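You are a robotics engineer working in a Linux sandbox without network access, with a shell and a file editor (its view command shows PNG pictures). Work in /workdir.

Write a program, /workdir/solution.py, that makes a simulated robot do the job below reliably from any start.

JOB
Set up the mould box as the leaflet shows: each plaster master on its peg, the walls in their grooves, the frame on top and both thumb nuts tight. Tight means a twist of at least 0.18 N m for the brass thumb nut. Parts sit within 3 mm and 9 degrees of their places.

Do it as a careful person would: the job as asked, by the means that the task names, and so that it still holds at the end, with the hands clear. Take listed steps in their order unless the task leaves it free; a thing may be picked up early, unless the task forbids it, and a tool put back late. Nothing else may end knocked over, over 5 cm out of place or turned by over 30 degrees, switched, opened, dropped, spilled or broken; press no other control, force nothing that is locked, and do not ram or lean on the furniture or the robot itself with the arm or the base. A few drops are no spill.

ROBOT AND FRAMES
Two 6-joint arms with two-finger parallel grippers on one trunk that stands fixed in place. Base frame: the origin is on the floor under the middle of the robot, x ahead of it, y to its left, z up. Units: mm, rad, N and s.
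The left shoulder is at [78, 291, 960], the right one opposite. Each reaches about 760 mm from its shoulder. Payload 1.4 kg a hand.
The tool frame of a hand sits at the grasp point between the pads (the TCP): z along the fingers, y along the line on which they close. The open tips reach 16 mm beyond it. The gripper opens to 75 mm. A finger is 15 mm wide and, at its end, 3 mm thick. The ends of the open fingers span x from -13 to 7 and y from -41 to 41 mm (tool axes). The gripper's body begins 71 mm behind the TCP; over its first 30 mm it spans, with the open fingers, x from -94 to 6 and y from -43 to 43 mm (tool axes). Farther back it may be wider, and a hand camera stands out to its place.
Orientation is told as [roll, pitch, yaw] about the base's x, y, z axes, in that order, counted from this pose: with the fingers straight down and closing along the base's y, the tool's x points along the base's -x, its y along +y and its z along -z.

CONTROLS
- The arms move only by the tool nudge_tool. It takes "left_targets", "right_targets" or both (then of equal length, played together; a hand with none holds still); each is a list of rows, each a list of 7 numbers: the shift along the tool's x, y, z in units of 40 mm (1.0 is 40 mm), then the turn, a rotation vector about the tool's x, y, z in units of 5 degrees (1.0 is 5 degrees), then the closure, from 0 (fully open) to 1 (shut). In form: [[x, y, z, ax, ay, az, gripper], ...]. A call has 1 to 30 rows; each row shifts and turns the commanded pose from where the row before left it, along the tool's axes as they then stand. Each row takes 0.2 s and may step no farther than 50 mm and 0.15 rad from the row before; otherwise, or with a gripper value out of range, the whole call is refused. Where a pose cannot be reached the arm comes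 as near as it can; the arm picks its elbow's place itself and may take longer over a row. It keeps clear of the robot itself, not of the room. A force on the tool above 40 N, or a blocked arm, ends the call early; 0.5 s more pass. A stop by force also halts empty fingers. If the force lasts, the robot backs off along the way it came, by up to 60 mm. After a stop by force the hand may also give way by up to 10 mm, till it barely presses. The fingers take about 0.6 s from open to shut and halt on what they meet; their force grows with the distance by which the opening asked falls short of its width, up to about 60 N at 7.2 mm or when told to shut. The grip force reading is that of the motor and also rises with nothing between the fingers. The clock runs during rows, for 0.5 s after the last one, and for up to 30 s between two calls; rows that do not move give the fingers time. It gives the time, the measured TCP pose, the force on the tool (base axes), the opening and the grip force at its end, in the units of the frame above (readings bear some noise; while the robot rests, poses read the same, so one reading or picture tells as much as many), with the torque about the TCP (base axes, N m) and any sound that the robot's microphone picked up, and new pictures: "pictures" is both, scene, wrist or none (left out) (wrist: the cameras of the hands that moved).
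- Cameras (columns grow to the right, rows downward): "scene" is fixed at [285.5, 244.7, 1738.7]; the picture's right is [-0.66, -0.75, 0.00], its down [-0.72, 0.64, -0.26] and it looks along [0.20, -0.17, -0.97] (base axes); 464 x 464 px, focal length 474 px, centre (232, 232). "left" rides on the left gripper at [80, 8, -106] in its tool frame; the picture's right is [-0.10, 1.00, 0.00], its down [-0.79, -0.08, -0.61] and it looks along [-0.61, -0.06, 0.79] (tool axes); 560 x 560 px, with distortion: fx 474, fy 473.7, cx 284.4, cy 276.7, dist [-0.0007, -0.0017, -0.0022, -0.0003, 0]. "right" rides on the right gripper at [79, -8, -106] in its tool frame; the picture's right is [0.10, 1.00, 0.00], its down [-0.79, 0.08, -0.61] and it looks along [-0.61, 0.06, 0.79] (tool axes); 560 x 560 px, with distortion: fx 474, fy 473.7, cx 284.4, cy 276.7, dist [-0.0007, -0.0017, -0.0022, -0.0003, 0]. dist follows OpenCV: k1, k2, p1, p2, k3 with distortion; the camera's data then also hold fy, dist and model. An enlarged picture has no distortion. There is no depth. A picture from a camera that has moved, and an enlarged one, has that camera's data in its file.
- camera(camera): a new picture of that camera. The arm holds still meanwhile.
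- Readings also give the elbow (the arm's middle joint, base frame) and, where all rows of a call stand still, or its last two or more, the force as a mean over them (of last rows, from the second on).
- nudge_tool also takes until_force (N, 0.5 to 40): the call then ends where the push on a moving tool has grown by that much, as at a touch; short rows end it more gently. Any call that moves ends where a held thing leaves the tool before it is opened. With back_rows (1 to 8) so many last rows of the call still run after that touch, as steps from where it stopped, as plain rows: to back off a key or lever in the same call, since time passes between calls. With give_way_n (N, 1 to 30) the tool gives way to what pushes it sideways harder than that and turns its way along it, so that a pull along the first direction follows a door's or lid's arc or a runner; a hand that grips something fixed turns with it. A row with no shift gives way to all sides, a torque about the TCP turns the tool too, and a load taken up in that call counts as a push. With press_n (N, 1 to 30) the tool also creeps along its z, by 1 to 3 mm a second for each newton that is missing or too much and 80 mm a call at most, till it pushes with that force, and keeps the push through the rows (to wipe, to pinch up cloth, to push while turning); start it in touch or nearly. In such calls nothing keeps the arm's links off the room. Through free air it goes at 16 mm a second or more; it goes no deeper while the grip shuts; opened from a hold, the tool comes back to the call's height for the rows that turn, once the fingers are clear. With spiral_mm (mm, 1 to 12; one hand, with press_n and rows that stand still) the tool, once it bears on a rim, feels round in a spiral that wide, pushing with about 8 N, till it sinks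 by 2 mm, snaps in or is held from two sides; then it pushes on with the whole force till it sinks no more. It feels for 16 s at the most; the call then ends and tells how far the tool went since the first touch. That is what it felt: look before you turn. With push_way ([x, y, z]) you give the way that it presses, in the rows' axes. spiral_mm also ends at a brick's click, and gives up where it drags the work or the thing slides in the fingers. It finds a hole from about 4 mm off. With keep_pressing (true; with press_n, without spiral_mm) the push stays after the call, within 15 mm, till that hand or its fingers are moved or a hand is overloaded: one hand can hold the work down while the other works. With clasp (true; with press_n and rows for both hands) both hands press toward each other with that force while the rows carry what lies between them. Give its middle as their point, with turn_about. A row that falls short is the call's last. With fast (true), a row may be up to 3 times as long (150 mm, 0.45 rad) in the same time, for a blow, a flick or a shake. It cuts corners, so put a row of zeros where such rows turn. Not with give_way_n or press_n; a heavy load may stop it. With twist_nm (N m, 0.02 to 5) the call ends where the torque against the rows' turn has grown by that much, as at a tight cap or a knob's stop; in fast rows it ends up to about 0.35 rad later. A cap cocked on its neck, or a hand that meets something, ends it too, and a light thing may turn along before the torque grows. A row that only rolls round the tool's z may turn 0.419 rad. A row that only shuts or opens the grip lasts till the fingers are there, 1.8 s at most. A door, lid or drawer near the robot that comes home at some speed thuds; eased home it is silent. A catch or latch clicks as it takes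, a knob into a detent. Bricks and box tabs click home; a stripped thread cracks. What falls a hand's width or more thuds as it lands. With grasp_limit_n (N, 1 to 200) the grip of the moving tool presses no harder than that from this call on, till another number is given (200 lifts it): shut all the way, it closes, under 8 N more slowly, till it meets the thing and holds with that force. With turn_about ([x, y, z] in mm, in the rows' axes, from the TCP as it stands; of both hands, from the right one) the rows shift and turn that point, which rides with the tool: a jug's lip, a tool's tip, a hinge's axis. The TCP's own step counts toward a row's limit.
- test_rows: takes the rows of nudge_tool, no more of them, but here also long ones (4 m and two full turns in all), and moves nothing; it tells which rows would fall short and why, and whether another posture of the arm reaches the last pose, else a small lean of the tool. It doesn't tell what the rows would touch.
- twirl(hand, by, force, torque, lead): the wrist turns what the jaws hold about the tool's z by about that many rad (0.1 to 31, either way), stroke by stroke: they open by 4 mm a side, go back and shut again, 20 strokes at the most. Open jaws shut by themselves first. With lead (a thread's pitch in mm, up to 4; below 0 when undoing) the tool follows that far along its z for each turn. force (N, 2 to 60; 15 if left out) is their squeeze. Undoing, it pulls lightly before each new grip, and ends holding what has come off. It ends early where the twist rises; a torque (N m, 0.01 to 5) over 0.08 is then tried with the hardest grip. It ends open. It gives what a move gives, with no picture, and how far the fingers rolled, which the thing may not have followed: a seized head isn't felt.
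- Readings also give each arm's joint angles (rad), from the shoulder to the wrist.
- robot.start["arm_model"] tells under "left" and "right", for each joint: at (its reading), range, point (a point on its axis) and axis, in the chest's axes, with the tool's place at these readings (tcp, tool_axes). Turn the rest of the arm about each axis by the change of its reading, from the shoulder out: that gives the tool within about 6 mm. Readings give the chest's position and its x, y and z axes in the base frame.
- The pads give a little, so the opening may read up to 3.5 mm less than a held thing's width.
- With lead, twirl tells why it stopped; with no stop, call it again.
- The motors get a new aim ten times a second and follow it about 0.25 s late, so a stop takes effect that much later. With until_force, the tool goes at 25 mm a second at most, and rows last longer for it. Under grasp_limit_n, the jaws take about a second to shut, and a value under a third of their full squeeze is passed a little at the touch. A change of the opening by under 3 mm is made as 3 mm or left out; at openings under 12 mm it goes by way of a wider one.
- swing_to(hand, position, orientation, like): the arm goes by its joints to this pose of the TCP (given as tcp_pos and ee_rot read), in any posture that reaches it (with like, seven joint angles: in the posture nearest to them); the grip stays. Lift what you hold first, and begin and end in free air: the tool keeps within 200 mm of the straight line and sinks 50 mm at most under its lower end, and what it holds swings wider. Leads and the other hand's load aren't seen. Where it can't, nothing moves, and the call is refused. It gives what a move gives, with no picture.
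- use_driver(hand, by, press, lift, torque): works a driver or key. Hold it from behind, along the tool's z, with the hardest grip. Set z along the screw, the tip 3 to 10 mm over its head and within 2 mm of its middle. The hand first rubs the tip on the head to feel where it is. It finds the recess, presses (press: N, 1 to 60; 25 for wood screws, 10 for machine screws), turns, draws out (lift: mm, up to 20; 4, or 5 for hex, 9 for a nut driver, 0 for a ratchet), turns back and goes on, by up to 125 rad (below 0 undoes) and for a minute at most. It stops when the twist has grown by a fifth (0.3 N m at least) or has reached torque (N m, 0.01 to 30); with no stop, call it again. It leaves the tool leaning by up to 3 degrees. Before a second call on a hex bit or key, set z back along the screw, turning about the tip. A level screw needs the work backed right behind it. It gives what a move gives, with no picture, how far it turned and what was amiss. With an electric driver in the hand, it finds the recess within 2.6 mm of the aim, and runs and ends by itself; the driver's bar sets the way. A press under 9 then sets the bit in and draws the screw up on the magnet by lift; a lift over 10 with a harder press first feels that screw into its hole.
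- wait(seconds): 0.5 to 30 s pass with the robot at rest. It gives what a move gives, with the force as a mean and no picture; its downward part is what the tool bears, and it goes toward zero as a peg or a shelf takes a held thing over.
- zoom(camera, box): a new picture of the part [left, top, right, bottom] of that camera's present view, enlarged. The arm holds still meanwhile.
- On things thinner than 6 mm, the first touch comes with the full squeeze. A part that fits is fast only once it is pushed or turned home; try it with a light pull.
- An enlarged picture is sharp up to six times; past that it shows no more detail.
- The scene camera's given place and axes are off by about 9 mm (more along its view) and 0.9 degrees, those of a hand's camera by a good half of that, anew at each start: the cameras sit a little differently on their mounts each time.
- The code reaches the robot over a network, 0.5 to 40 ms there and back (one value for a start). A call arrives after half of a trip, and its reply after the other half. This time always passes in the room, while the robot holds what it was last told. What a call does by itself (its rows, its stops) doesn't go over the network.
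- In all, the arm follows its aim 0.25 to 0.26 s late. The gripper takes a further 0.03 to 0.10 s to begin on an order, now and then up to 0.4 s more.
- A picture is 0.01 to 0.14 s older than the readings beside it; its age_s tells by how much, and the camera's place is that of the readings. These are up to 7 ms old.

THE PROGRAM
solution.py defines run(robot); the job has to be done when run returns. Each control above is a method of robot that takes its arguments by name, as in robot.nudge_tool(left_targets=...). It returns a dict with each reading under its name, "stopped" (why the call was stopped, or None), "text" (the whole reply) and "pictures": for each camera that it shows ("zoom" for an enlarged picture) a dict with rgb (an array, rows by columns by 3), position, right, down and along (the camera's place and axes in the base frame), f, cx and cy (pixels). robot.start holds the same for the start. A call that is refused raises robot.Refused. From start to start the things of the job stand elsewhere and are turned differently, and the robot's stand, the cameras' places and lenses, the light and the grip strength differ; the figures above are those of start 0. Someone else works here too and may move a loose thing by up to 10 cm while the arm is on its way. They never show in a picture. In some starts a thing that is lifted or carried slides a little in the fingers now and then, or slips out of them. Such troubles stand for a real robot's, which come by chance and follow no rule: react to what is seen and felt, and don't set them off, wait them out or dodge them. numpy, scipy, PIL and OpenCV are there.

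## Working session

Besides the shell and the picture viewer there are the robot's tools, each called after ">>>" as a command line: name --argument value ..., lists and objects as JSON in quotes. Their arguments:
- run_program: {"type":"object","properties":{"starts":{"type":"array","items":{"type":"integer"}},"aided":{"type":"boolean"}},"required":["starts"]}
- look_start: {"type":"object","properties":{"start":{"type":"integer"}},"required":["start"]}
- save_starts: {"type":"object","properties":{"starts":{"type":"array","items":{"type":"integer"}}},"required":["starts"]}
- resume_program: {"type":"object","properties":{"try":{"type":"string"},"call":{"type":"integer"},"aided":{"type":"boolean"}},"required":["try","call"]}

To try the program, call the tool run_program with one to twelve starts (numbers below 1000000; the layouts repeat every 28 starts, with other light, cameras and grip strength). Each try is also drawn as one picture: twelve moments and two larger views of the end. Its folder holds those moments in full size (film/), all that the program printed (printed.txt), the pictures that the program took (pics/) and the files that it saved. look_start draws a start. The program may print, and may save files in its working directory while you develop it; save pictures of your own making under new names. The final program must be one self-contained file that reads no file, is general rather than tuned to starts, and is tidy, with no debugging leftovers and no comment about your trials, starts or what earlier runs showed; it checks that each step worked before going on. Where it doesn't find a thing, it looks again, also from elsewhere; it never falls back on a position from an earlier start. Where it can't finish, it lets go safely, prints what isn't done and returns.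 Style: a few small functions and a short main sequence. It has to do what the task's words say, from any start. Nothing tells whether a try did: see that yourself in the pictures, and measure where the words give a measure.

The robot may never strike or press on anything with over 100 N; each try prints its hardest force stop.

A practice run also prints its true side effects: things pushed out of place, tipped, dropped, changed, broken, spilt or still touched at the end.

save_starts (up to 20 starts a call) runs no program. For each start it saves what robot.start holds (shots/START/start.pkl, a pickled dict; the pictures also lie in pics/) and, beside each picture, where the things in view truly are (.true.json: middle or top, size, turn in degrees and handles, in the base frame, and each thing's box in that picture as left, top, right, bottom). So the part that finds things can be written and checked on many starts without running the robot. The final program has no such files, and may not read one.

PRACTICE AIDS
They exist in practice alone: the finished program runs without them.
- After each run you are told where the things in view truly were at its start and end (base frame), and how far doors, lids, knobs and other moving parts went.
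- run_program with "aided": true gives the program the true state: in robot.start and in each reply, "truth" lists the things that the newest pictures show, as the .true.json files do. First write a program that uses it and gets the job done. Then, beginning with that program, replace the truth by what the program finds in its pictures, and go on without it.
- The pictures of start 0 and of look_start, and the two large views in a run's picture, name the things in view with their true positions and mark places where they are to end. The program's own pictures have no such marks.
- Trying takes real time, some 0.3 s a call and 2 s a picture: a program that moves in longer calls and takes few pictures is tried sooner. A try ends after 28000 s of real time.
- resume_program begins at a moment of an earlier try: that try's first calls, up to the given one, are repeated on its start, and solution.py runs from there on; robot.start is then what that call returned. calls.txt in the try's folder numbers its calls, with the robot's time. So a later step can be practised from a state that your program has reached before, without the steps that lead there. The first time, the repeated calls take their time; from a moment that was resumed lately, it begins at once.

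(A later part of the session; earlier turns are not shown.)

```bash
cd /workdir; cat src/e_find.py src/f_bench.py
```

```text
# ---------------------------------------------------------------- finding things

CELL = 2.0
MAP_X, MAP_Y = np.arange(120, 900, CELL), np.arange(-460, 640, CELL)
MAP = np.stack(np.meshgrid(MAP_X, MAP_Y, indexing="ij"), -1)
ON_TABLE = (20, 20, 0, 0, 0, 0.3)


def slopes(views, shape, z):
    """A map of which way the shape's colour falls off at height z, as complex numbers."""
    points = np.dstack([MAP, np.full(MAP.shape[:2], z)])
    total, weights = 0, 0.02
    for view in views:
        tone = (view.smooth @ shape.colours[-1 if shape.colours is BLUE else 0]).astype("f4")
        pixels = view.project(points)
        level, tone = (cv2.GaussianBlur(view.sample(i, pixels), (0, 0), 0.7) for i in (view.smooth.mean(2), tone))
        gx, gy = np.gradient(tone)
        weight = view.sample(view.clear, pixels) * np.minimum(400 / norm(points - view.T[:3, 3]), 1.2) ** 4
        total = total - weight * (gx + 1j * gy) / (np.hypot(gx, gy) + 0.06 * level + 2)
        weights = weights + weight
    return total / weights


def matches(field, places, outs, turns):
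    """For each cell, how well an outline fits the slopes at its best turn, and that turn."""
    spectrum = fft.fft2(field.astype("c8"))
    best, turned = np.full(field.shape, -1.0), np.zeros(field.shape)
    for turn in turns:
        spots = places * np.exp(1j * turn) / CELL
        kernel = np.zeros(field.shape, "c8")
        np.add.at(kernel, (np.round(spots.real).astype(int), np.round(spots.imag).astype(int)), outs * np.exp(1j * turn))
        score = fft.ifft2(spectrum * fft.fft2(kernel).conj()).real / len(places)
        turned[score > best] = turn
        best = np.maximum(best, score)
    return best, turned


def peaks(score, count, apart):
    score, found = score.copy(), []
    for _ in range(count):
        found.append(np.unravel_index(score.argmax(), score.shape))
        score[norm(MAP - MAP[found[-1]]) < apart] = -1
    return found


def covered(things, margin):
    """The cells near the things' footprints."""
    mask = np.zeros(MAP.shape[:2], bool)
    for shape, T in things:
        mask |= (abs((MAP - T[:2, 3]) @ T[:2, :2]) < shape.size[:2] + margin).all(2)
    return mask


def find_mat(views):
    """The lowest and the highest x and y at which the mat's lines cross."""
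    lines = np.concatenate([view.lines for view in views])
    cells = MAP[::3, ::3].reshape(-1, 2)
    crossed = np.min([cKDTree(lines[lines[:, 2] == k, :2]).query_ball_point(cells, 16, return_length=True)
                      for k in (0, 1)], axis=0)
    label = cv2.connectedComponents((crossed >= 3).reshape(MAP[::3, ::3].shape[:2]).astype("u1"))[1].ravel()
    mat = cells[label == np.bincount(label)[1:].argmax() + 1]
    return np.percentile(mat, [0.5, 99.5], axis=0)


def find_flat(shape, views, foot, allowed, count=1):
    """Poses of things with a flat top whose foot is at a given height."""
    top = shape.edges[~shape.rim]
    turns = np.arange(0, np.pi, 2.5 / shape.size[:2].max())
    score, turned = matches(slopes(views, shape, foot + top[0, 0, 2]), top[:, 0] @ [1, 1j, 0], top[:, 2] @ [1, 1j, 0], turns)
    fits = [fit(shape, flat(*MAP[p], turned[p], foot), views, ON_TABLE) for p in peaks(score * allowed, count + 2, 25)]
    return sorted(fits, key=lambda f: -f[1])[:count]


def find_leaflet(views):
    """The pose of the leaflet's lower edge; its x points into the leaflet."""
    places = 1j * np.arange(-210, 210, 3.0)
    score, turned = matches(slopes(views, PLATE, TABLE + 3), places, -np.ones(len(places)), np.arange(-0.5, 0.5, 0.012))
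    p = peaks(score * (MAP[..., 0] > 500) * (MAP[..., 0] < 890), 1, 0)[0]
    return flat(*MAP[p], turned[p])


def locate(shape, T, views, reach, solids):
    """Fits a small thing that stands within a reach of T, at any turn."""
    views, quarters = nearest_views(views, T), T @ flat(0, 0, np.arange(0, shape.period - 0.01, np.pi / 2), 0)
    return best(fit(shape, scan(shape, U, views, reach, solids), views, ON_TABLE, 2.5, solids) for U in quarters)


def nearest_views(views, T, count=3):
    seeing = [v for v in views if v.shows(at(T, CORNERS * [12, 12, 8] + [0, 0, 10])).all()]
    return sorted(seeing, key=lambda v: norm(v.T[:3, 3] - T[:3, 3]))[:count]


def tints(views, T):
    """Which shares of a small thing's face look yellow and blue."""
    points = at(T, np.r_[np.c_[ring(9, 12), np.full(12, 15)], np.c_[ring(13, 12), np.full(12, 8)]])
    red, _, blue = np.concatenate([v.sample(v.smooth, v.project(points)) for v in views] + [np.zeros((1, 3))]).T
    return np.mean(blue < 0.6 * red - 4), np.mean(red < 0.6 * blue - 4)


def find_small(shapes, views, allowed, solids=()):
    """Poses and scores for small things of the given shapes that stand on the table."""
    circle = np.concatenate([ring(r, 40) @ [1, 1j] for r in (9, 11, 13, 15)])
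    oval = np.concatenate([np.array(prism(oblong(12 + r, r), 0))[:, (0, 2)] @ [1, 1j, 0] for r in (6, 8, 10)])
    grey, yellow = (slopes(views, shape, TABLE + 11) for shape in (FLOOR, NUT))
    scores = [matches(field, circle, circle / abs(circle), [0])[0] for field in (grey, yellow)]
    scores.append(matches(grey, *oval.T, np.arange(0, np.pi, 0.2))[0])
    score = cv2.GaussianBlur(np.max(scores, axis=0), (0, 0), 1.5) * allowed
    table = []
    for T in (flat(*MAP[p]) for p in peaks(score, len(shapes) + 4, 26)):
        yellow, blue = tints(nearest_views(views, T), T)
        fits = {s: locate(s, T, views, 12, solids) for s in set(shapes)}
        table.append([(fits[s][0], fits[s][1] * (1 - blue) * (1 if (yellow > 0.15) == (s is NUT) else 0.7)) for s in shapes])
    rows, columns = linear_sum_assignment([[-f[1] for f in row] for row in table])
    return [locate(shapes[k], table[rows[j]][k][0], views, 4, solids) for k, j in enumerate(np.argsort(columns))]


def lettering(T, views):
    """How much brighter the middle of the plate's rim at -y is than its ends; white letters mark the front."""
    strip = at(T, np.stack(np.meshgrid(np.arange(-40, 40), np.arange(-56, -47), [PLATE_TOP]), -1).reshape(-1, 3))
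    studs = [box_planes(T, box + [[0], [3]]) for box in PLATE.boxes[1:]]
    greys = [v.sample(v.rgb, v.project(strip)).mean(-1).reshape(9, 80) for v in views if v.shows(strip, studs).all()]
    return np.mean([g[:, 20:60].mean() / np.r_[g[:, :15], g[:, 65:]].mean() - 1 for g in greys] or [0.06])
# ---------------------------------------------------------------- the bench

PALM = [CORNERS * [50, 45, 15] + [-44, 0, -86], CORNERS * [55, 60, 70] + [-40, 0, -171],
        np.array([(x, y, z) for x, z in ((0, -100), (60, -90), (97, -92), (112, -111), (85, -140), (0, -140)) for y in (-32, 32)])]
LEAFLET = np.array([(193 * s, y, 265 * s) for s in np.linspace(0, 1, 30) for y in np.linspace(-214, 214, 37)]
                   + [(193 * s, y, z) for s in np.linspace(0, 1, 14) for z in np.arange(0, 265 * s, 15) for y in (-214, 214)])
ROOM, SEEN, NOWHERE = 640.0, 0.45, flat(-2000, 0)
STANDING = (5, 5, 0, 0, 0, 0.1)
SURVEY = [(260, 110, 990, -1.5, 0), (340, 220, 1020, -1.2, 0.2), (340, 330, 990, -1.2, 0.2), (420, 165, 1020, 0, 0.2),
          (520, 165, 990, 0, 0.4), (520, 385, 990, 0, 0.4), (420, 385, 990, 0.8, 0.2), (260, 275, 990, 1.5, 0),
          (280, 385, 990, 0.4, 0)]
NO_POSES = np.zeros((0, 4, 4))
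AMISS = {LONG_WALL: spun(0, np.array([-0.23, -0.11, 0.11, 0.23])), DOUBLE_STEP: spun(2, np.arange(1, 4) * np.pi / 2)}


class Thing:
    """A thing that rides on its base: another thing, a hand, or None for the table."""

    def __init__(self, name, shape, T, base=None):
        self.name, self.shape = name, shape
        self.seat, self.looks, self.turns, self.twist = None, None, 0.0, 0.0
        self.put(T, base)

    def put(self, T, base=None):
        self.base, self.local = base, inv(base.T) @ T if base else T

    @property
    def T(self):
        return self.base.T @ self.local if self.base else self.local


def near_seat(thing, seat):
    """Whether a thing that rides on the plate is in a seat."""
    off = gap(seat, thing.local)
    return norm(off[:3]) < 2.8 and (thing.shape.period < 1 or abs(wrap(off[5], thing.shape.period)) < 0.15)


@functools.lru_cache(maxsize=None)
def hand_planes(width):
    return [(hull_planes(s), s.min(0), s.max(0)) for s in PALM + finger_solids(width, np.linspace(-5, -94, 88)[16 - FINGER_Z])]


def clearance(points, T, width, load=None, enough=25.0):
    """The room between the hand at pose T, with a load given as shape and place in the hand, and all around it."""
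    palm = at(T, np.concatenate(PALM))
    room = min(enough, palm[:, 2].min() - TABLE + 2, ROOM - abs(palm[:, 1]).max())
    local = at(inv(T), points)
    for planes, low, high in hand_planes(round(width)):
        near = local[((local > low - room) & (local < high + room)).all(1)]
        room = (near @ planes[:, :3].T + planes[:, 3]).max(1).min(initial=room)
    if load:
        local = at(inv(load[1]), local)
        for middle, half in load[0].boxes:
            room = (abs(local - middle) - half).max(1).min(initial=room)
    return room


class Bench:
    """The arms and what is known of the things on the table."""

    def __init__(self, robot):
        self.arms = self.left, self.right = Arm(robot, "left"), Arm(robot, "right")
        self.things, self.fixed, self.pulled = [Thing(name, shape, NOWHERE) for name, shape in KINDS], np.zeros((0, 3)), 0.0
        self.plate, self.holder, self.rest, self.frame = self.things[:4]
        self.station_cost, self.surveys = 0.0, 0
        for wall, y in zip(self.all_of(LONG_WALL, SHORT_WALL), SLOTS):
            wall.put(NOWHERE @ flat(0, y, 0, SLOT_FLOOR), self.holder)
        for arm in self.arms:
            arm.error[6:8] = self.left.error[6:8]
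            arm.place_view(View(robot.start["pictures"][arm.name]))
            arm.ease()

    def other(self, arm):
        return self.right if arm is self.left else self.left

    def all_of(self, *shapes):
        return [t for t in self.things if t.shape in shapes]

    def loose(self):
        return [t for t in self.things if t.seat is None]

    def small(self):
        return [t for t in self.loose() if t.shape in SMALL_SHAPES]

    def open_seats(self):
        return [(shape, seat) for shape, seat in SEATS if not any(t.seat is seat for t in self.things)]

    def riders(self, body):
        return [t for t in self.things if t.base is body]

    def load(self, arm):
        return next((t for t in self.things if t.base is arm), None)

    def points(self, *without):
        """Points on all that a hand must keep clear of."""
        return np.concatenate([self.fixed] + [at(t.T, t.shape.skin) for t in self.things if t not in without])

    def solids(self, *without):
        """What may hide edges or stand too close to them."""
        return [box_planes(t.T, box + [[0, 0, 0], [1, 1, 0]]) for t in self.things if t not in without for box in t.shape.boxes]

    def fit(self, thing, T, views, spread, reach):
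        """Fits a thing from a guess at its pose; the holder is fitted with the walls in it."""
        about = thing.base.T @ pose(PAD) if thing.base in self.arms else None
        was = thing.local
        thing.put(T, thing.base)
        riders = [(t.shape, t.local, self.solids(t)) for t in self.riders(thing) if thing is self.holder]
        found = fit(thing.shape, T, views, spread, reach, self.solids(thing), about, riders)
        thing.local = was
        return found

    def park(self, arm):
        home = downward((270, 380 * arm.side, 960), 0)
        if norm(gap(arm.tool, home)[:3]) > 30:
            self.carry(arm, home)

    def carry(self, arm, T):
        """Takes the hand to pose T over everything, no higher than it must."""
        load = self.load(arm)
        points, start, arm.sent_to = self.points(load), arm.tool, T
        lowest = TABLE + 32 + (start[2, 3] - load.T[2, 3] if load else 16)
        load = load and (load.shape, load.local)
        for height in np.arange(max(min(start[2, 3], T[2, 3]), lowest), 1030, 12):
            ends = [raised(U, max(height - U[2, 3], 0)) for U in (start, T)]
            poses = [arm.true_pose(q) for q in arm.arc(ends[1], ends[0], fine=3)]
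            rooms = [clearance(points, U, arm.width, load) for U in [ends[0], *poses]]
            if min(rooms) >= (min(14, rooms[0] - 2, rooms[-1] - 2) if min(rooms[0], rooms[-1]) > 8 else 14):
                break
        path = (arm.line(ends[0]) if height > start[2, 3] else []) + arm.arc(ends[1], ends[0])
        arm.follow(path + (arm.line(T, ends[1]) if height > T[2, 3] else []))
        arm.ease()
        expect(norm(gap(arm.tool, T)[:3]) < 35, f"the {arm.name} hand fell short")
        note(arm.name, "carry", T[:3, 3].round(), "h", height, "room", min(rooms), "miss", gap(arm.tool, T)[:3])  #dbg

    def look_round(self, arm, aside):
        """Pictures of this arm's half of the table."""
        self.park(self.other(arm))
        load, views = self.load(arm), []
        if not load:
            arm.grip(JAW)
        for x, y, z, yaw, lean in SURVEY:
            self.carry(arm, downward((x, y * arm.side, z), (yaw + aside) * arm.side, lean))
            views.append(arm.look())
            if load:
                views[-1].hide_hand(arm.mount, arm.width, [at(load.local, b[0] + (b[1] + 3) * CORNERS) for b in load.shape.boxes])
        if not load:
            arm.calibrate(views)
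        return views

    def free_cells(self, *without):
        """Where on the map a thing may stand that hasn't been found."""
        cells = ((MAP > self.mat[0] - 8) & (MAP < self.mat[1] + [100, 8])).all(2)
        cells &= (abs((MAP - self.leaflet[:2, 3]) @ self.leaflet[:2, :2] - [200, 0]) > [205, 225]).any(2)
        return cells & ~covered([(t.shape, t.T) for t in self.things if t not in without], 6)

    def survey(self):
        """Looks over the whole table, each time a little differently, and finds the things that are not where they were."""
        aside, self.surveys = 0.25 * np.sin(2.4 * self.surveys), self.surveys + 1
        self.find(self.look_round(self.left, aside) + self.look_round(self.right, aside))

    def find(self, views):
        self.mat, self.leaflet = find_mat(views), find_leaflet(views)
        self.fixed = at(self.leaflet, LEAFLET)
        either_way = find_flat(PLATE, views, TABLE, self.free_cells(*self.things))[0][0] @ flat(0, 0, np.array([0, np.pi]), 0)
        known = bool(self.riders(self.plate))
        self.confirm(self.plate, views, [max(either_way, key=lambda T: T[:3, 0] @ self.plate.T[:3, 0] if known else lettering(T, views))])
        for thing in (t for t in self.loose() if t.base is self.plate):
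            seat = self.open_seats()[0][1]
            thing.local = seat
            if self.confirm(thing, views, thing.T @ AMISS.get(thing.shape, NO_POSES)) and near_seat(thing, seat):
                thing.seat = thing.local = seat
        if self.frame.seat is None and self.frame.base not in self.arms:
            self.find_frame(views)
        if self.riders(self.holder):
            self.find_holder(views)
        for shape in (LONG_WALL, SHORT_WALL):
            walls = self.missing(views, shape)
            for wall, (T, score) in zip(walls, walls and find_flat(shape, views, TABLE, self.free_cells(*self.small()), len(walls))):
                wall.put(T if score > SEEN else NOWHERE)
        small = self.missing(views, *SMALL_SHAPES)
        for thing, (T, score) in zip(small, small and find_small([t.shape for t in small], views, self.free_cells(), self.solids())):
            thing.put(T if score > SEEN else NOWHERE)
            note(" found", thing.name, score, versus(thing))  #dbg

    def confirm(self, thing, views, guesses=()):
        """Puts a thing where it fits best, of its old place and the guesses, and tells whether it shows there."""
        T, score = best(self.fit(thing, T, nearest_views(views, T), STANDING, 4) for T in [thing.T, *guesses])
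        note(" there?", thing.name, gap(thing.T, T)[:3], score)  #dbg
        if score > SEEN:
            thing.put(T, thing.base)
        return score > SEEN

    def find_frame(self, views):
        cells = self.free_cells(self.rest, *self.loose())
        cells &= ~covered([(PLATE, self.plate.T)], 6)
        if not self.confirm(self.frame, views, [find_flat(FRAME, views, TABLE + z, cells)[0][0] for z in (REST_TOP, 0)]):
            self.frame.put(NOWHERE)
        elif self.frame.base is None and self.frame.T[2, 3] > TABLE + 7:
            self.rest.put(levelled(self.frame.T, TABLE))

    def find_holder(self, views):
        """Finds the holder by the walls that stand in it."""
        walls = self.riders(self.holder)
        kin = [wall for wall in walls if wall.shape is walls[0].shape]
        found = find_flat(kin[0].shape, views, TABLE + SLOT_FLOOR, self.free_cells(self.holder, *walls, *self.small()), len(kin))
        guesses = [T @ flat(0, 0, turn, 0) @ inv(wall.local) for T, _ in found for turn in (0, np.pi) for wall in kin]
        self.confirm(self.holder, views, [T for T in guesses if T[:3, 1] @ T[:3, 3] > 0])

    def missing(self, views, *shapes):
        """The loose things of these shapes that have to be sought on the table."""
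        lost = [t for t in self.loose() if t.shape in shapes and t.base not in self.arms and not (t.base and self.confirm(t, views))]
        for thing in lost:
            thing.put(NOWHERE)
        return lost
```

```bash
cd /workdir; cat src/g_plan.py
```

```text
# ---------------------------------------------------------------- grips and plans

Grip = collections.namedtuple("Grip", "T held width extra cost")
Plan = collections.namedtuple("Plan", "cost thing arm grip start goal")
TIPS = np.array([(6, 0, 16), (-5, 0, 16), (-11, 0, 10), (-19, 0, 0)])
PAD = np.array([-1, 0, 10])
RELEASE, MARGIN, HOPELESS = 6.0, 15.0, 20.0
SEATS = [(WALL_BLOCK, flat(-26, 17, 0, PLATE_TOP)), (DOUBLE_STEP, flat(28, 15, 0, PLATE_TOP)),
         (COLUMN, flat(24, -19, 0, PLATE_TOP)), (FLOOR, flat(-28, -16, 0, PLATE_TOP)),
         (LONG_WALL, flat(0, 39, 0, GROOVE_FLOOR)), (LONG_WALL, flat(0, -39, np.pi, GROOVE_FLOOR)),
         (SHORT_WALL, flat(-59, 0, np.pi / 2, GROOVE_FLOOR)), (SHORT_WALL, flat(59, 0, np.pi / 2, GROOVE_FLOOR)),
         (FRAME, flat(0, 0, 0, WALL_TOP)), *[(NUT, flat(x, 0, 0, FRAME_TOP + THREAD)) for x in (-STUD_X, STUD_X)]]


def grip(point, yaw, width, lean=0.0, cost=0.0, extra=20.0, skew=0.0, short=0.0):
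    """A tool pose on a thing: the pads' middle is over the point and their lowest corner is at its height.

    To reach farther the pads may stop short of the point, or come askew and turn the thing as they shut.
    """
    R = downward((0, 0, 0), 0, lean)[:3, :3]
    held = flat(*point[:2], yaw, point[2]) @ pose((-short - R[0] @ PAD, 0, -(TIPS @ R[2]).min()), R)
    return Grip(flat(0, 0, skew, 0) @ held, held, width, extra, cost + 2 * abs(lean) + 6 * abs(skew) + short / 3)


def small_grips(sides, low, high, fetching):
    grips = [grip((0, 0, low), yaw, width, lean, cost) for yaw, width, cost in sides
             for lean in ([0, -0.25, 0.25, -0.45, 0.45, -0.62, 0.62, 0.72] if fetching else [0])]
    return grips + [grip((0, 0, high), yaw, width, lean, cost + 1, 30, skew, short) for yaw, width, cost in sides * fetching
                    for lean in (0.62, 0.72, 0.8, 0.87, 0.91, 0.95) for skew in (0, -0.25, 0.25) for short in (0, 2)]


def all_grips(fetching):
    """For each shape, its grips apart from those that its symmetry gives."""
    quarter, both = np.pi / 2, (0, np.pi)
    return {WALL_BLOCK: small_grips([(0, 13, 0), (quarter, 38, 0.5)], 4, 9, fetching),
            DOUBLE_STEP: small_grips([(k * quarter, 25, 0.3 * (1 - k % 2)) for k in range(4)], 3, 4, fetching),
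            COLUMN: small_grips([(0, 21, 0)], 6, 14, fetching),
            FLOOR: small_grips([(0, 25, 0)], 3, 4, fetching),
            NUT: small_grips([(0, 27, 0)], 5, 7, fetching),
            LONG_WALL: [grip((5, 0, 26), np.pi, 6), grip((-5, 0, 26), 0, 6)],
            SHORT_WALL: [grip((0, 0, 28), 0, 6)],
            FRAME: [grip((0, 39.5, z), yaw, 13, 0, 2 * (z > 0)) for yaw in both for z in (-9, 1)]
            + [grip((72.5, 0, -4), quarter + yaw, 39, lean, 4) for yaw in both for lean in (0.3, 0.45, 0.6)],
            PLATE: [grip((x * s, y * s, 9.5), turn + yaw, width, lean, abs(x) / 60 + 4 * lean, 4.5)
                    for x, y, turn, width in [(x, 52.25, 0, 19.5) for x in (-45, 0, 45)] + [(80.25, 0, quarter, 35.5)]
                    for s in (1, -1) for yaw in both for lean in (0, 0.3, 0.55)]}


SEATING_GRIPS, FETCHING_GRIPS = all_grips(False), all_grips(True)
TOP_GRIPS = {LONG_WALL: [grip((0, 0, 36), yaw, 6, extra=24) for yaw in (0, np.pi)], SHORT_WALL: [grip((0, 0, 36), 0, 6)]}


def turns(shape):
    """The turns that leave a shape as it is."""
    return flat(0, 0, np.arange(0, 2 * np.pi - 0.01, shape.period), 0)


def reach_cost(arm, T, margin=0.0):
    """What it costs to come down to tool poses: more near the end of the reach, and hopeless beyond it."""
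    slack = np.minimum(arm.slack(T), arm.slack(raised(T, 50)) + 6) - margin
    return np.where(slack > 0, 4 * np.exp(-abs(slack) / 12) + 4 * np.exp(-abs(slack) / 4), HOPELESS - slack / 3)


def least_reach_cost(arm, shape, T, g, margin=0.0):
    return np.min([reach_cost(arm, T @ turn @ g.T, margin) for turn in turns(shape)], axis=0)


def room_above(points, T, width):
    return min(clearance(points, raised(T, dz), width, enough=12) for dz in (0, 25, 60))


def effort(arm, T, width, points):
    """The cost of coming down to a tool pose among other things."""
    cost = float(reach_cost(arm, T))
    if cost >= HOPELESS:
        return cost
    room = room_above(points, T, width) if at(T, TIPS)[:, 2].min() > TABLE else 0
    return cost + (8 * np.exp(-room / 3) + min(2.5 * arm.failures(T), 5) if room > 1.5 else HOPELESS)


def easiest(arm, shape, T, held, width, points):
    """The cost and the pose of the like-looking turn of pose T that is easiest for a grip."""
    return min(((effort(arm, T @ turn @ held, width, points), T @ turn) for turn in turns(shape)), key=lambda o: o[0])


def ways(bench, thing, T, grips, extra=12.0, without=()):
    """For each arm and grip, the cost of holding a thing at pose T, and the turn of T to take."""
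    points = bench.points(thing, *without)
    for arm, g in itertools.product(bench.arms, grips[thing.shape]):
        cost, U = easiest(arm, thing.shape, T, g.T, g.width + min(g.extra, extra), points)
        yield Plan(cost + g.cost, thing, arm, g, U, U)


def cheapest(plans):
    return min(plans, key=lambda plan: plan.cost, default=Plan(np.inf, *[None] * 5))


def direct_plan(bench, thing, goal):
    """The cheapest way to take a thing to a goal in one grip."""
    pairs = zip(ways(bench, thing, thing.T, SEATING_GRIPS), ways(bench, thing, goal, SEATING_GRIPS, RELEASE))
    return cheapest(pick._replace(cost=pick.cost + place.cost, goal=place.goal) for pick, place in pairs)


def relay_plan(bench, thing, goal, keep_clear=(), picks=None):
    """The cheapest way to take a thing to a free spot from which it can go to the goal in one grip."""
    radius, points = norm(thing.shape.size[:2]), bench.points(thing)
    taken = [(t.shape, t.T) for t in bench.things if t is not thing] + [(HOLDER, handy_holder(bench)), *keep_clear]
    free = ~covered(taken, radius + 18)
    free &= (MAP[..., 0] > bench.mat[0, 0] + radius + 5) & (MAP[..., 0] < 540) & (abs(MAP[..., 1]) < 400)
    x, y = MAP[::8, ::8][free[::8, ::8]].T
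    spots = flat(x[:, None], y[:, None], np.arange(0, 2 * np.pi, np.pi / 9)).reshape(-1, 4, 4)
    crowded = cKDTree(points[:, :2]).query(spots[:, :2, 3])[0] - radius
    onward = np.min([way.cost + least_reach_cost(way.arm, thing.shape, spots, way.grip, MARGIN)
                     for way in ways(bench, thing, goal, SEATING_GRIPS, RELEASE)], axis=0)
    onward += norm(spots[:, :2, 3] - thing.T[:2, 3]) / 200 + 12 * np.exp(-crowded / 12)
    plans = []
    for pick in picks or sorted(ways(bench, thing, thing.T, FETCHING_GRIPS), key=lambda way: way.cost)[:6]:
        tools = spots @ pick.grip.held
        costs = onward + reach_cost(pick.arm, tools) + abs(wrap(yaw_of(spots) - yaw_of(pick.start))) / 3
        for k in np.argsort(costs)[:400:10]:
            put = effort(pick.arm, tools[k], pick.grip.width + RELEASE, points)
            if max(put, pick.cost) < HOPELESS:
                plans.append(pick._replace(cost=pick.cost + costs[k] + put, goal=spots[k]))
    return cheapest(plans)


def held_plan(bench, arm, goal):
    """The way to take what a hand holds to a goal in the grip that it has."""
    thing = bench.load(arm)
    g = Grip(inv(thing.local), inv(thing.local), thing.width, 0, 0)
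    cost, U = easiest(arm, thing.shape, goal, g.T, g.width + RELEASE, bench.points(thing))
    return Plan(cost, thing, arm, g, thing.T, U)


def slides(start, goals, count=9):
    """Level poses along the way from a start to each goal."""
    share = np.linspace(0, 1, count)
    x, y, z = np.moveaxis(start[:3, 3] + share[:, None] * (goals[..., None, :3, 3] - start[:3, 3]), -1, 0)
    return flat(x, y, yaw_of(start) + share * wrap(yaw_of(goals) - yaw_of(start))[..., None], z)


def room_beside(shape, poses, points):
    """How far points lie outside a shape's footprint, for each pose and point."""
    local = (points[:, :2] - poses[..., None, :2, 3]) @ poses[..., :2, :2]
    return (abs(local) - shape.size[:2]).max(-1)


def drag_plan(bench, body, handle, goals, costs):
    """The best way to slide a body by a handle to one of the goals, and the small things that are in its way."""
    small, riders = bench.small(), [body, *bench.riders(body)]
    big = bench.points(*small, *riders)
    big = np.unique(big[big[:, 2] < TABLE + 25, :2] // 12, axis=0) * 12 + 6
    paths = slides(body.T, goals)
    room = np.array([room_beside(body.shape, path, big).min(-1, initial=99) for path in paths])
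    costs = costs + 500 * (room.min(1) < np.minimum(room[:, 0] - 2, 14)) + 4 * np.exp(-room[:, -1] / 12)
    swept = room_beside(body.shape, paths, np.array([t.T[:3, 3] for t in small]).reshape(-1, 3)).min(1)
    swept = swept < [norm(t.shape.size[:2]) + 13 for t in small]
    plans, points = [], bench.points(*small, *riders)
    for way in ways(bench, handle, handle.T, SEATING_GRIPS, without=small):
        tools = paths @ inv(body.T) @ way.start @ way.grip.T
        reach = reach_cost(way.arm, tools).max(1)
        total = way.cost + costs + reach + 1.5 * swept.sum(1) + 1e3 * (np.maximum(reach, way.cost) >= HOPELESS)
        k = total.argmin()
        if total[k] < 1e3 and room[k].min() > min(room[k, 0] - 2, 8) and min(room_above(points, T, way.grip.width + RELEASE) for T in tools[k, 1:]) > 6:
            plans.append((way._replace(cost=total[k], goal=goals[k]), list(itertools.compress(small, swept[k]))))
    return min(plans, key=lambda plan: plan[0].cost, default=(cheapest([]), []))


def holder_too_far(bench):
    """By how much the holder stands farther off than is handy."""
    distance = min(norm(bench.holder.T[:2, 3] - (50, 300 * arm.side)) for arm in bench.arms)
    return max(distance - 395, 0) if len(bench.riders(bench.holder)) > 1 else 0


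def handy_holder(bench):
    return bench.holder.T @ flat(0, -holder_too_far(bench), 0, 0)


def stroke_share(arm, nuts, margin):
    """Which share of a full turn the hand can make round nuts at these poses."""
    return np.mean([arm.slack(raised(nuts @ turn @ SEATING_GRIPS[NUT][0].T, 15)) > margin for turn in turns(NUT)], axis=0)


def seating_cost(bench, plates, margin=0.0):
    """For poses of the plate, what it costs to bring the parts that are not yet on it to their seats."""
    total = 0
    if holder_too_far(bench) > 25:
        total = 12.0 * (room_beside(PLATE, plates, at(handy_holder(bench), HOLDER.skin[::7])).min(-1) < margin + 5)
    for shape, seat in bench.open_seats():
        thing = next(t for t in bench.loose() if t.shape is shape)
        start = handy_holder(bench) @ thing.local if thing.base is bench.holder else thing.T
        relay = 3 if shape in SMALL_SHAPES else np.inf
        total += np.min([min(least_reach_cost(arm, shape, start, g), relay) + g.cost
                         + least_reach_cost(arm, shape, plates @ seat, g, margin) for arm in bench.arms for g in SEATING_GRIPS[shape]], axis=0)
        if shape is NUT:
            total += 25 * np.maximum(0.58 - np.max([stroke_share(arm, plates @ seat, margin) for arm in bench.arms], axis=0), 0)
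    return total


def station_plan(bench):
    """How to slide the plate to where the hands reach all its seats well."""
    T = bench.plate.T
    x, y, turn = (a.ravel() for a in np.meshgrid(np.arange(320, 520, 20), np.arange(-20, 180, 20), np.arange(-6, 7) * 0.22))
    goals = flat(x, y, yaw_of(T) + turn)[x > bench.mat[0, 0] + 80]
    moved = norm(goals[:, :2, 3] - T[:2, 3]) / 150 + abs(wrap(yaw_of(goals) - yaw_of(T)))
    return drag_plan(bench, bench.plate, bench.plate, goals, seating_cost(bench, goals, MARGIN) + moved)


def holder_plan(bench, distance):
    """How to slide the holder along its length by about a distance, by the nearest short wall in it."""
    holder, shifts = bench.holder, distance * np.linspace(0.5, 1, 11)
    handle = min(bench.riders(holder), key=lambda t: t.local[1, 3])
    return drag_plan(bench, holder, handle, holder.T @ flat(0, shifts, 0, 0), abs(shifts - distance) / 2)
```

```bash
cd /workdir; cat src/h_skills.py
```

```text
# ---------------------------------------------------------------- seeing from near by

IN_HAND, FRAME_IN_HAND = (1.0, 0.3, 1.5, 0.008, 0.03, 0.015), (1.0, 0.5, 1.5, 0.03, 0.03, 0.015)


def sight(bench, view, thing, reach, spread=STANDING, others=()):
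    """Corrects a thing's pose by a view, with other guesses if it fits poorly; tells whether it shows."""
    T, score = bench.fit(thing, thing.T, [view], spread, reach)
    enough, loyalty = (0.6, 0.12) if thing is bench.plate else (SEEN, 0.03)
    if score < 0.75 and len(others):
        U, other = best(bench.fit(thing, U, [view], spread, reach) for U in others)
        T, score = (U, other) if other > score + loyalty else (T, score)
    note(" sight", thing.name, gap(thing.T, T)[:3], np.degrees(gap(thing.T, T)[3:]), "s", score, versus(Thing(thing.name, thing.shape, T)))  #dbg
    show(view, [(thing.shape, T)], bench.solids(thing))  #dbg
    if score > enough:
        thing.put(T, thing.base)
    return score > enough


def seek(bench, view, thing, reach=5):
    """Finds a thing near the place where it was; the plate may be too well hidden to tell."""
    if thing is bench.plate and visible_edges(PLATE, thing.T, view, bench.solids(thing)).sum() < 45:
        note(" plate hidden")  #dbg
        return sight(bench, view, thing, 3)
    if thing.shape in SMALL_SHAPES:
        others = [scan(thing.shape, thing.T, [view], 12, bench.solids(thing))]
    else:
        others = thing.T @ flat(*(np.r_[ring(7, 6), ring(14, 12)] if thing is bench.plate else ring(8, 6)).T, 0, 0)
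    expect(sight(bench, view, thing, reach, others=others), f"the {thing.name} is not where it was", Lost)


def slid_poses(arm, T, along, down, turns):
    """A load's pose T after it has slid in the fingers in each of these ways, and how unlikely that is."""
    pad = arm.tool @ pose(PAD)
    ahead = np.cross(pad[:3, 1], -UP)
    ways = np.array(list(itertools.product(along, down, turns)))
    turned = {turn: nudged(pad, [0, 0, 0, 0, turn, 0]) @ inv(pad) @ T for turn in turns}
    return np.array([pose(x * ahead - z * UP) @ turned[turn] for x, z, turn in ways]), abs(ways) @ [0.1, 0.006, 0.7]


def fit_load(bench, arm, view):
    """Finds by its edges how the load lies in the fingers."""
    thing = bench.load(arm)
    spread = FRAME_IN_HAND if thing is bench.frame else IN_HAND
    T, score = bench.fit(thing, thing.T, [view], spread, 2.5)
    if score < (0.65 if thing.shape in SMALL_SHAPES else 0.93):
        turns = (0,) if thing.shape in SMALL_SHAPES else (0, -0.12, 0.12) + (-0.3, 0.3) * (score < 0.7)
        guesses = slid_poses(arm, thing.T, (0,), (0, 3, 6, 9, 13), turns)[0]
        U, other = best(bench.fit(thing, U, [view], spread, 2.5) for U in guesses)
        note(" SLID" if other > max(0.6, score + 0.08) else " slid?", gap(thing.T, U)[:3], np.degrees(gap(thing.T, U)[3:]), "s", score, other)  #dbg
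        if other > max(0.6, score + 0.08):
            T, score = U, other
    note(" load", thing.name, gap(thing.T, T)[:3], np.degrees(gap(thing.T, T)[3:]), "s", score, versus(Thing(thing.name, thing.shape, T)))  #dbg
    show(view, [(thing.shape, T)], bench.solids(thing))  #dbg
    if score > SEEN:
        thing.put(T, arm)


def relief(view, points):
    """The picture's slopes at each set of points, scaled so that the product of two sets tells their likeness."""
    gy, gx = np.gradient(cv2.GaussianBlur(np.log(view.rgb.astype("f4").mean(2) + 10), (0, 0), 1.5))
    slope = np.dstack([gx, gy]) / (np.hypot(gx, gy)[..., None] + 0.01)
    values = view.sample(slope, view.project(points)).reshape(*points.shape[:-2], -1)
    values -= values.mean(-1, keepdims=True)
    return values / (norm(values)[..., None] + 1e-9)


def note_looks(thing, view):
    """Notes the pattern of a small load's face."""
    points = np.concatenate([skin(box + [[0], [0.4]], 0.8) for box in thing.shape.boxes])
    points = points[view.shows(at(thing.T, points), [box_planes(thing.T, box) for box in thing.shape.boxes])]
    points = np.random.default_rng(0).permutation(points)[:900]
    thing.looks = thing.local, points, relief(view, at(thing.T, points))


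def track_load(arm, thing, view):
    """Finds by its pattern how a small load has slid since that was noted; tells whether the pattern shows."""
    first, points, pattern = thing.looks
    poses, unlikely = slid_poses(arm, arm.tool @ first, np.arange(-3, 4) * 0.6, np.arange(-2, 40) * 0.5, np.arange(-3, 4) * 0.07)
    likeness = relief(view, points @ poses[:, :3, :3].transpose(0, 2, 1) + poses[:, None, :3, 3]) @ pattern
    k = np.argmax(likeness - unlikely)
    note(" load" if unlikely[k] < 0.01 else " load SLID", thing.name, gap(arm.tool @ first, poses[k])[:3], np.degrees(gap(arm.tool @ first, poses[k])[3:]), "ncc", likeness[k], likeness[unlikely.argmin()], versus(Thing(thing.name, thing.shape, poses[k])))  #dbg
    if likeness[k] > 0.3:
        thing.put(poses[k], arm)
    show(view, [(thing.shape, thing.T)], ())  #dbg
    return likeness[k] > 0.3


def check_load(bench, arm, view):
    """Makes sure that the hand still holds its load, and finds out how it lies in the fingers."""
    thing = bench.load(arm)
    expect(arm.width > thing.width - 3, f"the {thing.name} slipped out of the fingers", Lost)
    if not (thing.looks and track_load(arm, thing, view)):
        fit_load(bench, arm, view)
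        if thing.shape in SMALL_SHAPES:
            note_looks(thing, view)


# ---------------------------------------------------------------- picking and placing

def come_over(bench, arm, T):
    bench.park(bench.other(arm))
    arm.closure = 0.0
    bench.carry(arm, raised(T, 55))


def aim_anew(bench, plan, guide, reach):
    """Looks at a thing or at what it rides on, and returns the tool pose for its grip."""
    seek(bench, plan.arm.look(), guide, reach)
    moved = gap(plan.start, plan.thing.T)
    expect(norm(moved[:3]) < 8 and (plan.thing.shape.period < 1 or abs(moved[5]) < 0.15), f"the {plan.thing.name} has moved")
    return plan.thing.T @ plan.grip.T


def come_round(bench, plan, guide):
    """Lowers the open fingers round a thing."""
    thing, arm, g = plan.thing, plan.arm, plan.grip
    thing.put(plan.start, thing.base)
    come_over(bench, arm, thing.T @ g.T)
    points, T = bench.points(thing), aim_anew(bench, plan, guide, 5)
    extra = max(g.extra * np.array([1, 0.8, 0.6]), key=lambda e: min(room_above(points, T, g.width + e), e / 2 + 0.1))
    top = PLATE_TOP if thing is bench.plate else thing.shape.size[2]
    least = max(top + 5 - at(g.T, TIPS)[:, 2].min(), 11)
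    height = next((h for h in np.arange(least, 32, 7) if clearance(points, raised(T, h), g.width + extra) > 7), 32)
    arm.closure = 1 - min(g.width + extra, JAW) / JAW
    arm.go(raised(T, height), 12)
    arm.settle(raised(T, height), PAD, (1.5, 4.0, 0.03), 3)
    T = aim_anew(bench, plan, guide, 3)
    arm.settle(raised(T, height - 2), PAD, (min(extra / 7, 1.8), 4.0, 0.025), 4)
    arm.go(raised(T, 1), 5)
    if thing is bench.plate and gap(T, arm.tool)[2] > 2.5:
        arm.stir(raised(T, -2), 0.03)
    arm.settle(T, PAD, (1.8, 1.3, 0.03), 3)


def grasp(bench, plan, force):
    """Shuts the fingers on a thing where it stands, and returns its pose in the hand."""
    thing, arm, g = plan.thing, plan.arm, plan.grip
    note("GRASP", thing.name, arm.name, "cost", plan.cost, "at", thing.T[:2, 3], "lean", np.arccos(-g.T[2, 2]), "to", plan.goal[:2, 3])  #dbg
    come_round(bench, plan, thing)
    miss = inv(arm.tool @ pose(PAD)) @ thing.T @ g.T @ pose(PAD)
    arm.grip(0, grasp_limit_n=force)
    note("  grasp miss", miss[:3, 3], np.degrees(rotvec(miss[:3, :3])))  #dbg
    expect(abs(arm.width - g.width) < 3.5, f"the fingers missed the {thing.name}", Lost)
    thing.width = arm.width
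    squared = pose(PAD + miss[:3, 3] * [1, 0, 1], rot(rotvec(miss[:3, :3]) * [0, 1, 0]))
    return squared @ pose(-PAD) @ inv(g.held)


def pick(bench, plan):
    """Takes a thing and lifts it a little."""
    thing, arm = plan.thing, plan.arm
    thing.local, thing.base = grasp(bench, plan, 25 if thing.shape in SMALL_SHAPES else 45), arm
    if thing.shape in SMALL_SHAPES:
        view = arm.look()
        sight(bench, view, thing, 2.5, IN_HAND)
        note_looks(thing, view)
    arm.go(raised(arm.tool, 24), 12)
    check_load(bench, arm, arm.look())


def let_go(arm, thing, T, base=None, extra=RELEASE):
    """Eases the arm, opens the fingers and lifts them off."""
    thing.put(T, base)
    arm.ease()
    arm.grip(arm.width + extra + 0.5)
    arm.go(raised(arm.tool, 40), 14)


def put_down(bench, plan):
    """Stands the load on what lies under the plan's goal."""
    thing, arm, level = plan.thing, plan.arm, plan.goal[2, 3]
    bench.carry(arm, raised(plan.goal @ inv(thing.local), 26))
    check_load(bench, arm, arm.look())
    arm.go(raised(plan.goal @ inv(thing.local), 13), 8)
    arm.settle(raised(plan.goal @ inv(thing.local), 10), thing.local[:3, 3], (4, 4, 0.03), 3)
    check_load(bench, arm, arm.look())
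    for depth in (1.5, 4):
        if thing.T[2, 3] > level + 1:
            arm.go(raised(levelled(thing.T, level) @ inv(thing.local), -depth), 3, False)
            note("  put at height", thing.T[2, 3] - level, "tilt", np.degrees(np.arccos(min(thing.T[2, 2], 1))))  #dbg
    let_go(arm, thing, levelled(thing.T, level), extra=16)


def slide(bench, plan, body):
    """Slides a body over the table."""
    arm = plan.arm
    grasp(bench, plan, 55)
    held, whole = inv(body.T) @ arm.tool, gap(body.T, plan.goal)
    poses = slides(body.T, plan.goal, int(norm(whole[:3]) / 12 + abs(whole[5]) / 0.1) + 3)
    arm.follow([arm.towards(T @ held) for T in poses[1:]], False)
    note("  slid; miss", gap(arm.tool, plan.goal @ held)[:3], np.degrees(gap(arm.tool, plan.goal @ held)[3:]), "F", arm.push)  #dbg
    let_go(arm, body, levelled(arm.tool @ inv(held), TABLE), extra=min(plan.grip.extra, 12))
    arm.grip(JAW)
    seek(bench, arm.look(), plan.thing)


# ---------------------------------------------------------------- seating

BESIDE = (0, 4)
RIMS = {SHORT_WALL: WALL_TOP, LONG_WALL: PLATE_TOP, FRAME: STUD_TOP, NUT: STUD_TOP}


def off_seat(bench, thing, seat):
    """The shift and the turn of a thing from its seat."""
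    return gap(np.eye(4), inv(bench.plate.T @ seat) @ thing.T)


def height_over(bench, thing, seat):
    """How high the highest corner of a thing's foot is over its seat."""
    foot = np.c_[oblong(*thing.shape.size[:2]), np.zeros(4)]
    return at(inv(bench.plate.T @ seat) @ thing.T, foot)[:, 2].max()


def over_seat(bench, arm, seat, height, offset=(0, 0)):
    """The tool pose that holds the load at a height over its seat, shifted along the tool's x and y."""
    return pose(arm.tool[:3, :2] @ offset) @ raised(bench.plate.T @ seat, height) @ inv(bench.load(arm).local)


def observe(bench, arm):
    view = arm.look()
    check_load(bench, arm, view)
    seek(bench, view, bench.plate, 4)


def line_up(bench, arm, seat, rim, offset):
    """Brings the load to just above a rim, in line with its seat."""
    thing = bench.load(arm)
    above = rim + 2.7 + thing.shape.size[0] / 45
    arm.go(over_seat(bench, arm, seat, above + 4, offset))
    observe(bench, arm)
    arm.settle(over_seat(bench, arm, seat, above, offset), thing.local[:3, 3], (0.5, 1.3, 0.01), 5)
    note("  before", off_seat(bench, thing, seat)[:3], np.degrees(off_seat(bench, thing, seat)[3:]))  #dbg


def lower_in(bench, arm, seat):
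    """Lowers the load past the rim of its seat, stirring where it catches, and returns the offset that let it in.

    One try lands beside the seat on purpose, to tell by touch how low the load hangs in the fingers.
    """
    thing = bench.load(arm)
    rim = RIMS.get(thing.shape, PEG_TOP) - seat[2, 3]
    bench.carry(arm, over_seat(bench, arm, seat, rim + 30))
    observe(bench, arm)
    for attempt, offset in enumerate(((0, 0), (0, 0), BESIDE, (0, 0), (1, 0), (-1, 0), (2, 0), (-2, 0))):
        line_up(bench, arm, seat, rim, offset)
        arm.go(over_seat(bench, arm, seat, rim - 5.5, offset), 3, False)
        note("  landed", off_seat(bench, thing, seat)[:3], np.degrees(off_seat(bench, thing, seat)[3:]), rim - height_over(bench, thing, seat))  #dbg
        if height_over(bench, thing, seat) > rim - 3.5 and offset != BESIDE:
            arm.stir(over_seat(bench, arm, seat, rim - 5.5, offset), 0.035 + 0.004 * attempt)
        observe(bench, arm)
        off = off_seat(bench, thing, seat)
        note("  TRY", attempt, thing.name, off[:3], np.degrees(off[3:]), "depth", rim - height_over(bench, thing, seat), "F", arm.push[:3])  #dbg
        beside = offset == BESIDE and norm(off[:2]) > 2
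        if height_over(bench, thing, seat) < rim - 2.8 and not beside:
            return offset[0], 0
        if off[2] > rim + 1.5 or beside and off[2] > rim - 2.8:
            thing.put(raised(thing.T, rim - off[2]), arm)
            thing.looks = None
    raise Trouble(f"the {thing.name} would not go in")


def press_home(bench, arm, seat, offset):
    """Presses the load down to its seat; where it sticks, it is lifted and lined up anew."""
    thing = bench.load(arm)

    def sticks():
        return height_over(bench, thing, seat) > 2.8 or off_seat(bench, thing, seat)[2] > 1.5

    for attempt in range(4):
        if attempt or norm(off_seat(bench, thing, seat)[:2]) > 2.5 + abs(offset[0]):
            line_up(bench, arm, seat, 6, offset)
        arm.go(over_seat(bench, arm, seat, -4, offset), 6, False)
        if sticks():
            note("  stuck at", height_over(bench, thing, seat), off_seat(bench, thing, seat)[:3])  #dbg
            arm.stir(over_seat(bench, arm, seat, -6, offset), 0.03 + 0.005 * attempt)
            observe(bench, arm)
        note("  down", off_seat(bench, thing, seat)[:3], np.degrees(off_seat(bench, thing, seat)[3:]), "F", arm.push[:3])  #dbg
        if not sticks() or attempt and height_over(bench, thing, seat) < 4:
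            return
    raise Trouble(f"the {thing.name} would not go down")


def in_place(bench, view, thing):
    """Looks how a part sits on the plate; tells whether it shows in its seat."""
    wall = thing.shape in (LONG_WALL, SHORT_WALL)
    thing.put(bench.plate.T @ thing.seat, bench.plate)
    spread = (0.7, 0.4, 1.0, 0.1, 0.02, 0.005) if wall else (1.5, 1.5, 1.5, 0.03, 0.03, 0.05)
    seen = sight(bench, view, thing, 3, spread, thing.T @ AMISS.get(thing.shape, NO_POSES))
    off = off_seat(bench, thing, thing.seat)  #dbg
    note("  SITS", thing.name, seen, off[:3], np.degrees(off[3:]), versus(thing))  #dbg
    sits = seen and (wall or near_seat(thing, thing.seat))
    if sits and thing.shape is not LONG_WALL:
        thing.local = thing.seat
    return sits


def straighten(bench, wall):
    """Shuts the fingers on the top of a wall that leans in its groove, which stands it upright."""
    wall.put(bench.plate.T @ wall.seat, bench.plate)
    plan = cheapest(ways(bench, wall, wall.T, TOP_GRIPS))
    note("STRAIGHTEN", wall.name, plan.cost)  #dbg
    expect(plan.cost < HOPELESS, f"a leaning {wall.name} is out of reach")
    come_round(bench, plan, bench.plate)
    plan.arm.grip(0, grasp_limit_n=10)
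    let_go(plan.arm, wall, bench.plate.T @ wall.seat, bench.plate, 14)
    return plan.arm.look()


def keep_upright(bench, view):
    """Straightens the long walls on the plate, unless a view shows them upright."""
    for wall in (t for t in bench.all_of(LONG_WALL) if t.seat is not None):
        for tries in itertools.count():
            if view and in_place(bench, view, wall) and abs(wall.T[2, 1]) < 0.07:
                break
            expect(tries < 3, "a long wall will not stand upright")
            view = straighten(bench, wall)
            seek(bench, view, bench.plate)


def seat_part(bench, plan, seat):
    """Puts the load in its seat, lets go and looks how it sits."""
    thing, arm = plan.thing, plan.arm
    turned = inv(bench.plate.T) @ plan.goal
    press_home(bench, arm, turned, lower_in(bench, arm, turned))
    let_go(arm, thing, bench.plate.T @ seat, bench.plate)
    thing.seat = seat
    view = arm.look()
    sight(bench, view, bench.plate, 4)
    note("SEATED", thing.name)  #dbg
    if not in_place(bench, view, thing):
        thing.seat = None
        raise Lost(f"the {thing.name} is not in its seat")
    if bench.frame.seat is None:
        keep_upright(bench, view)
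```

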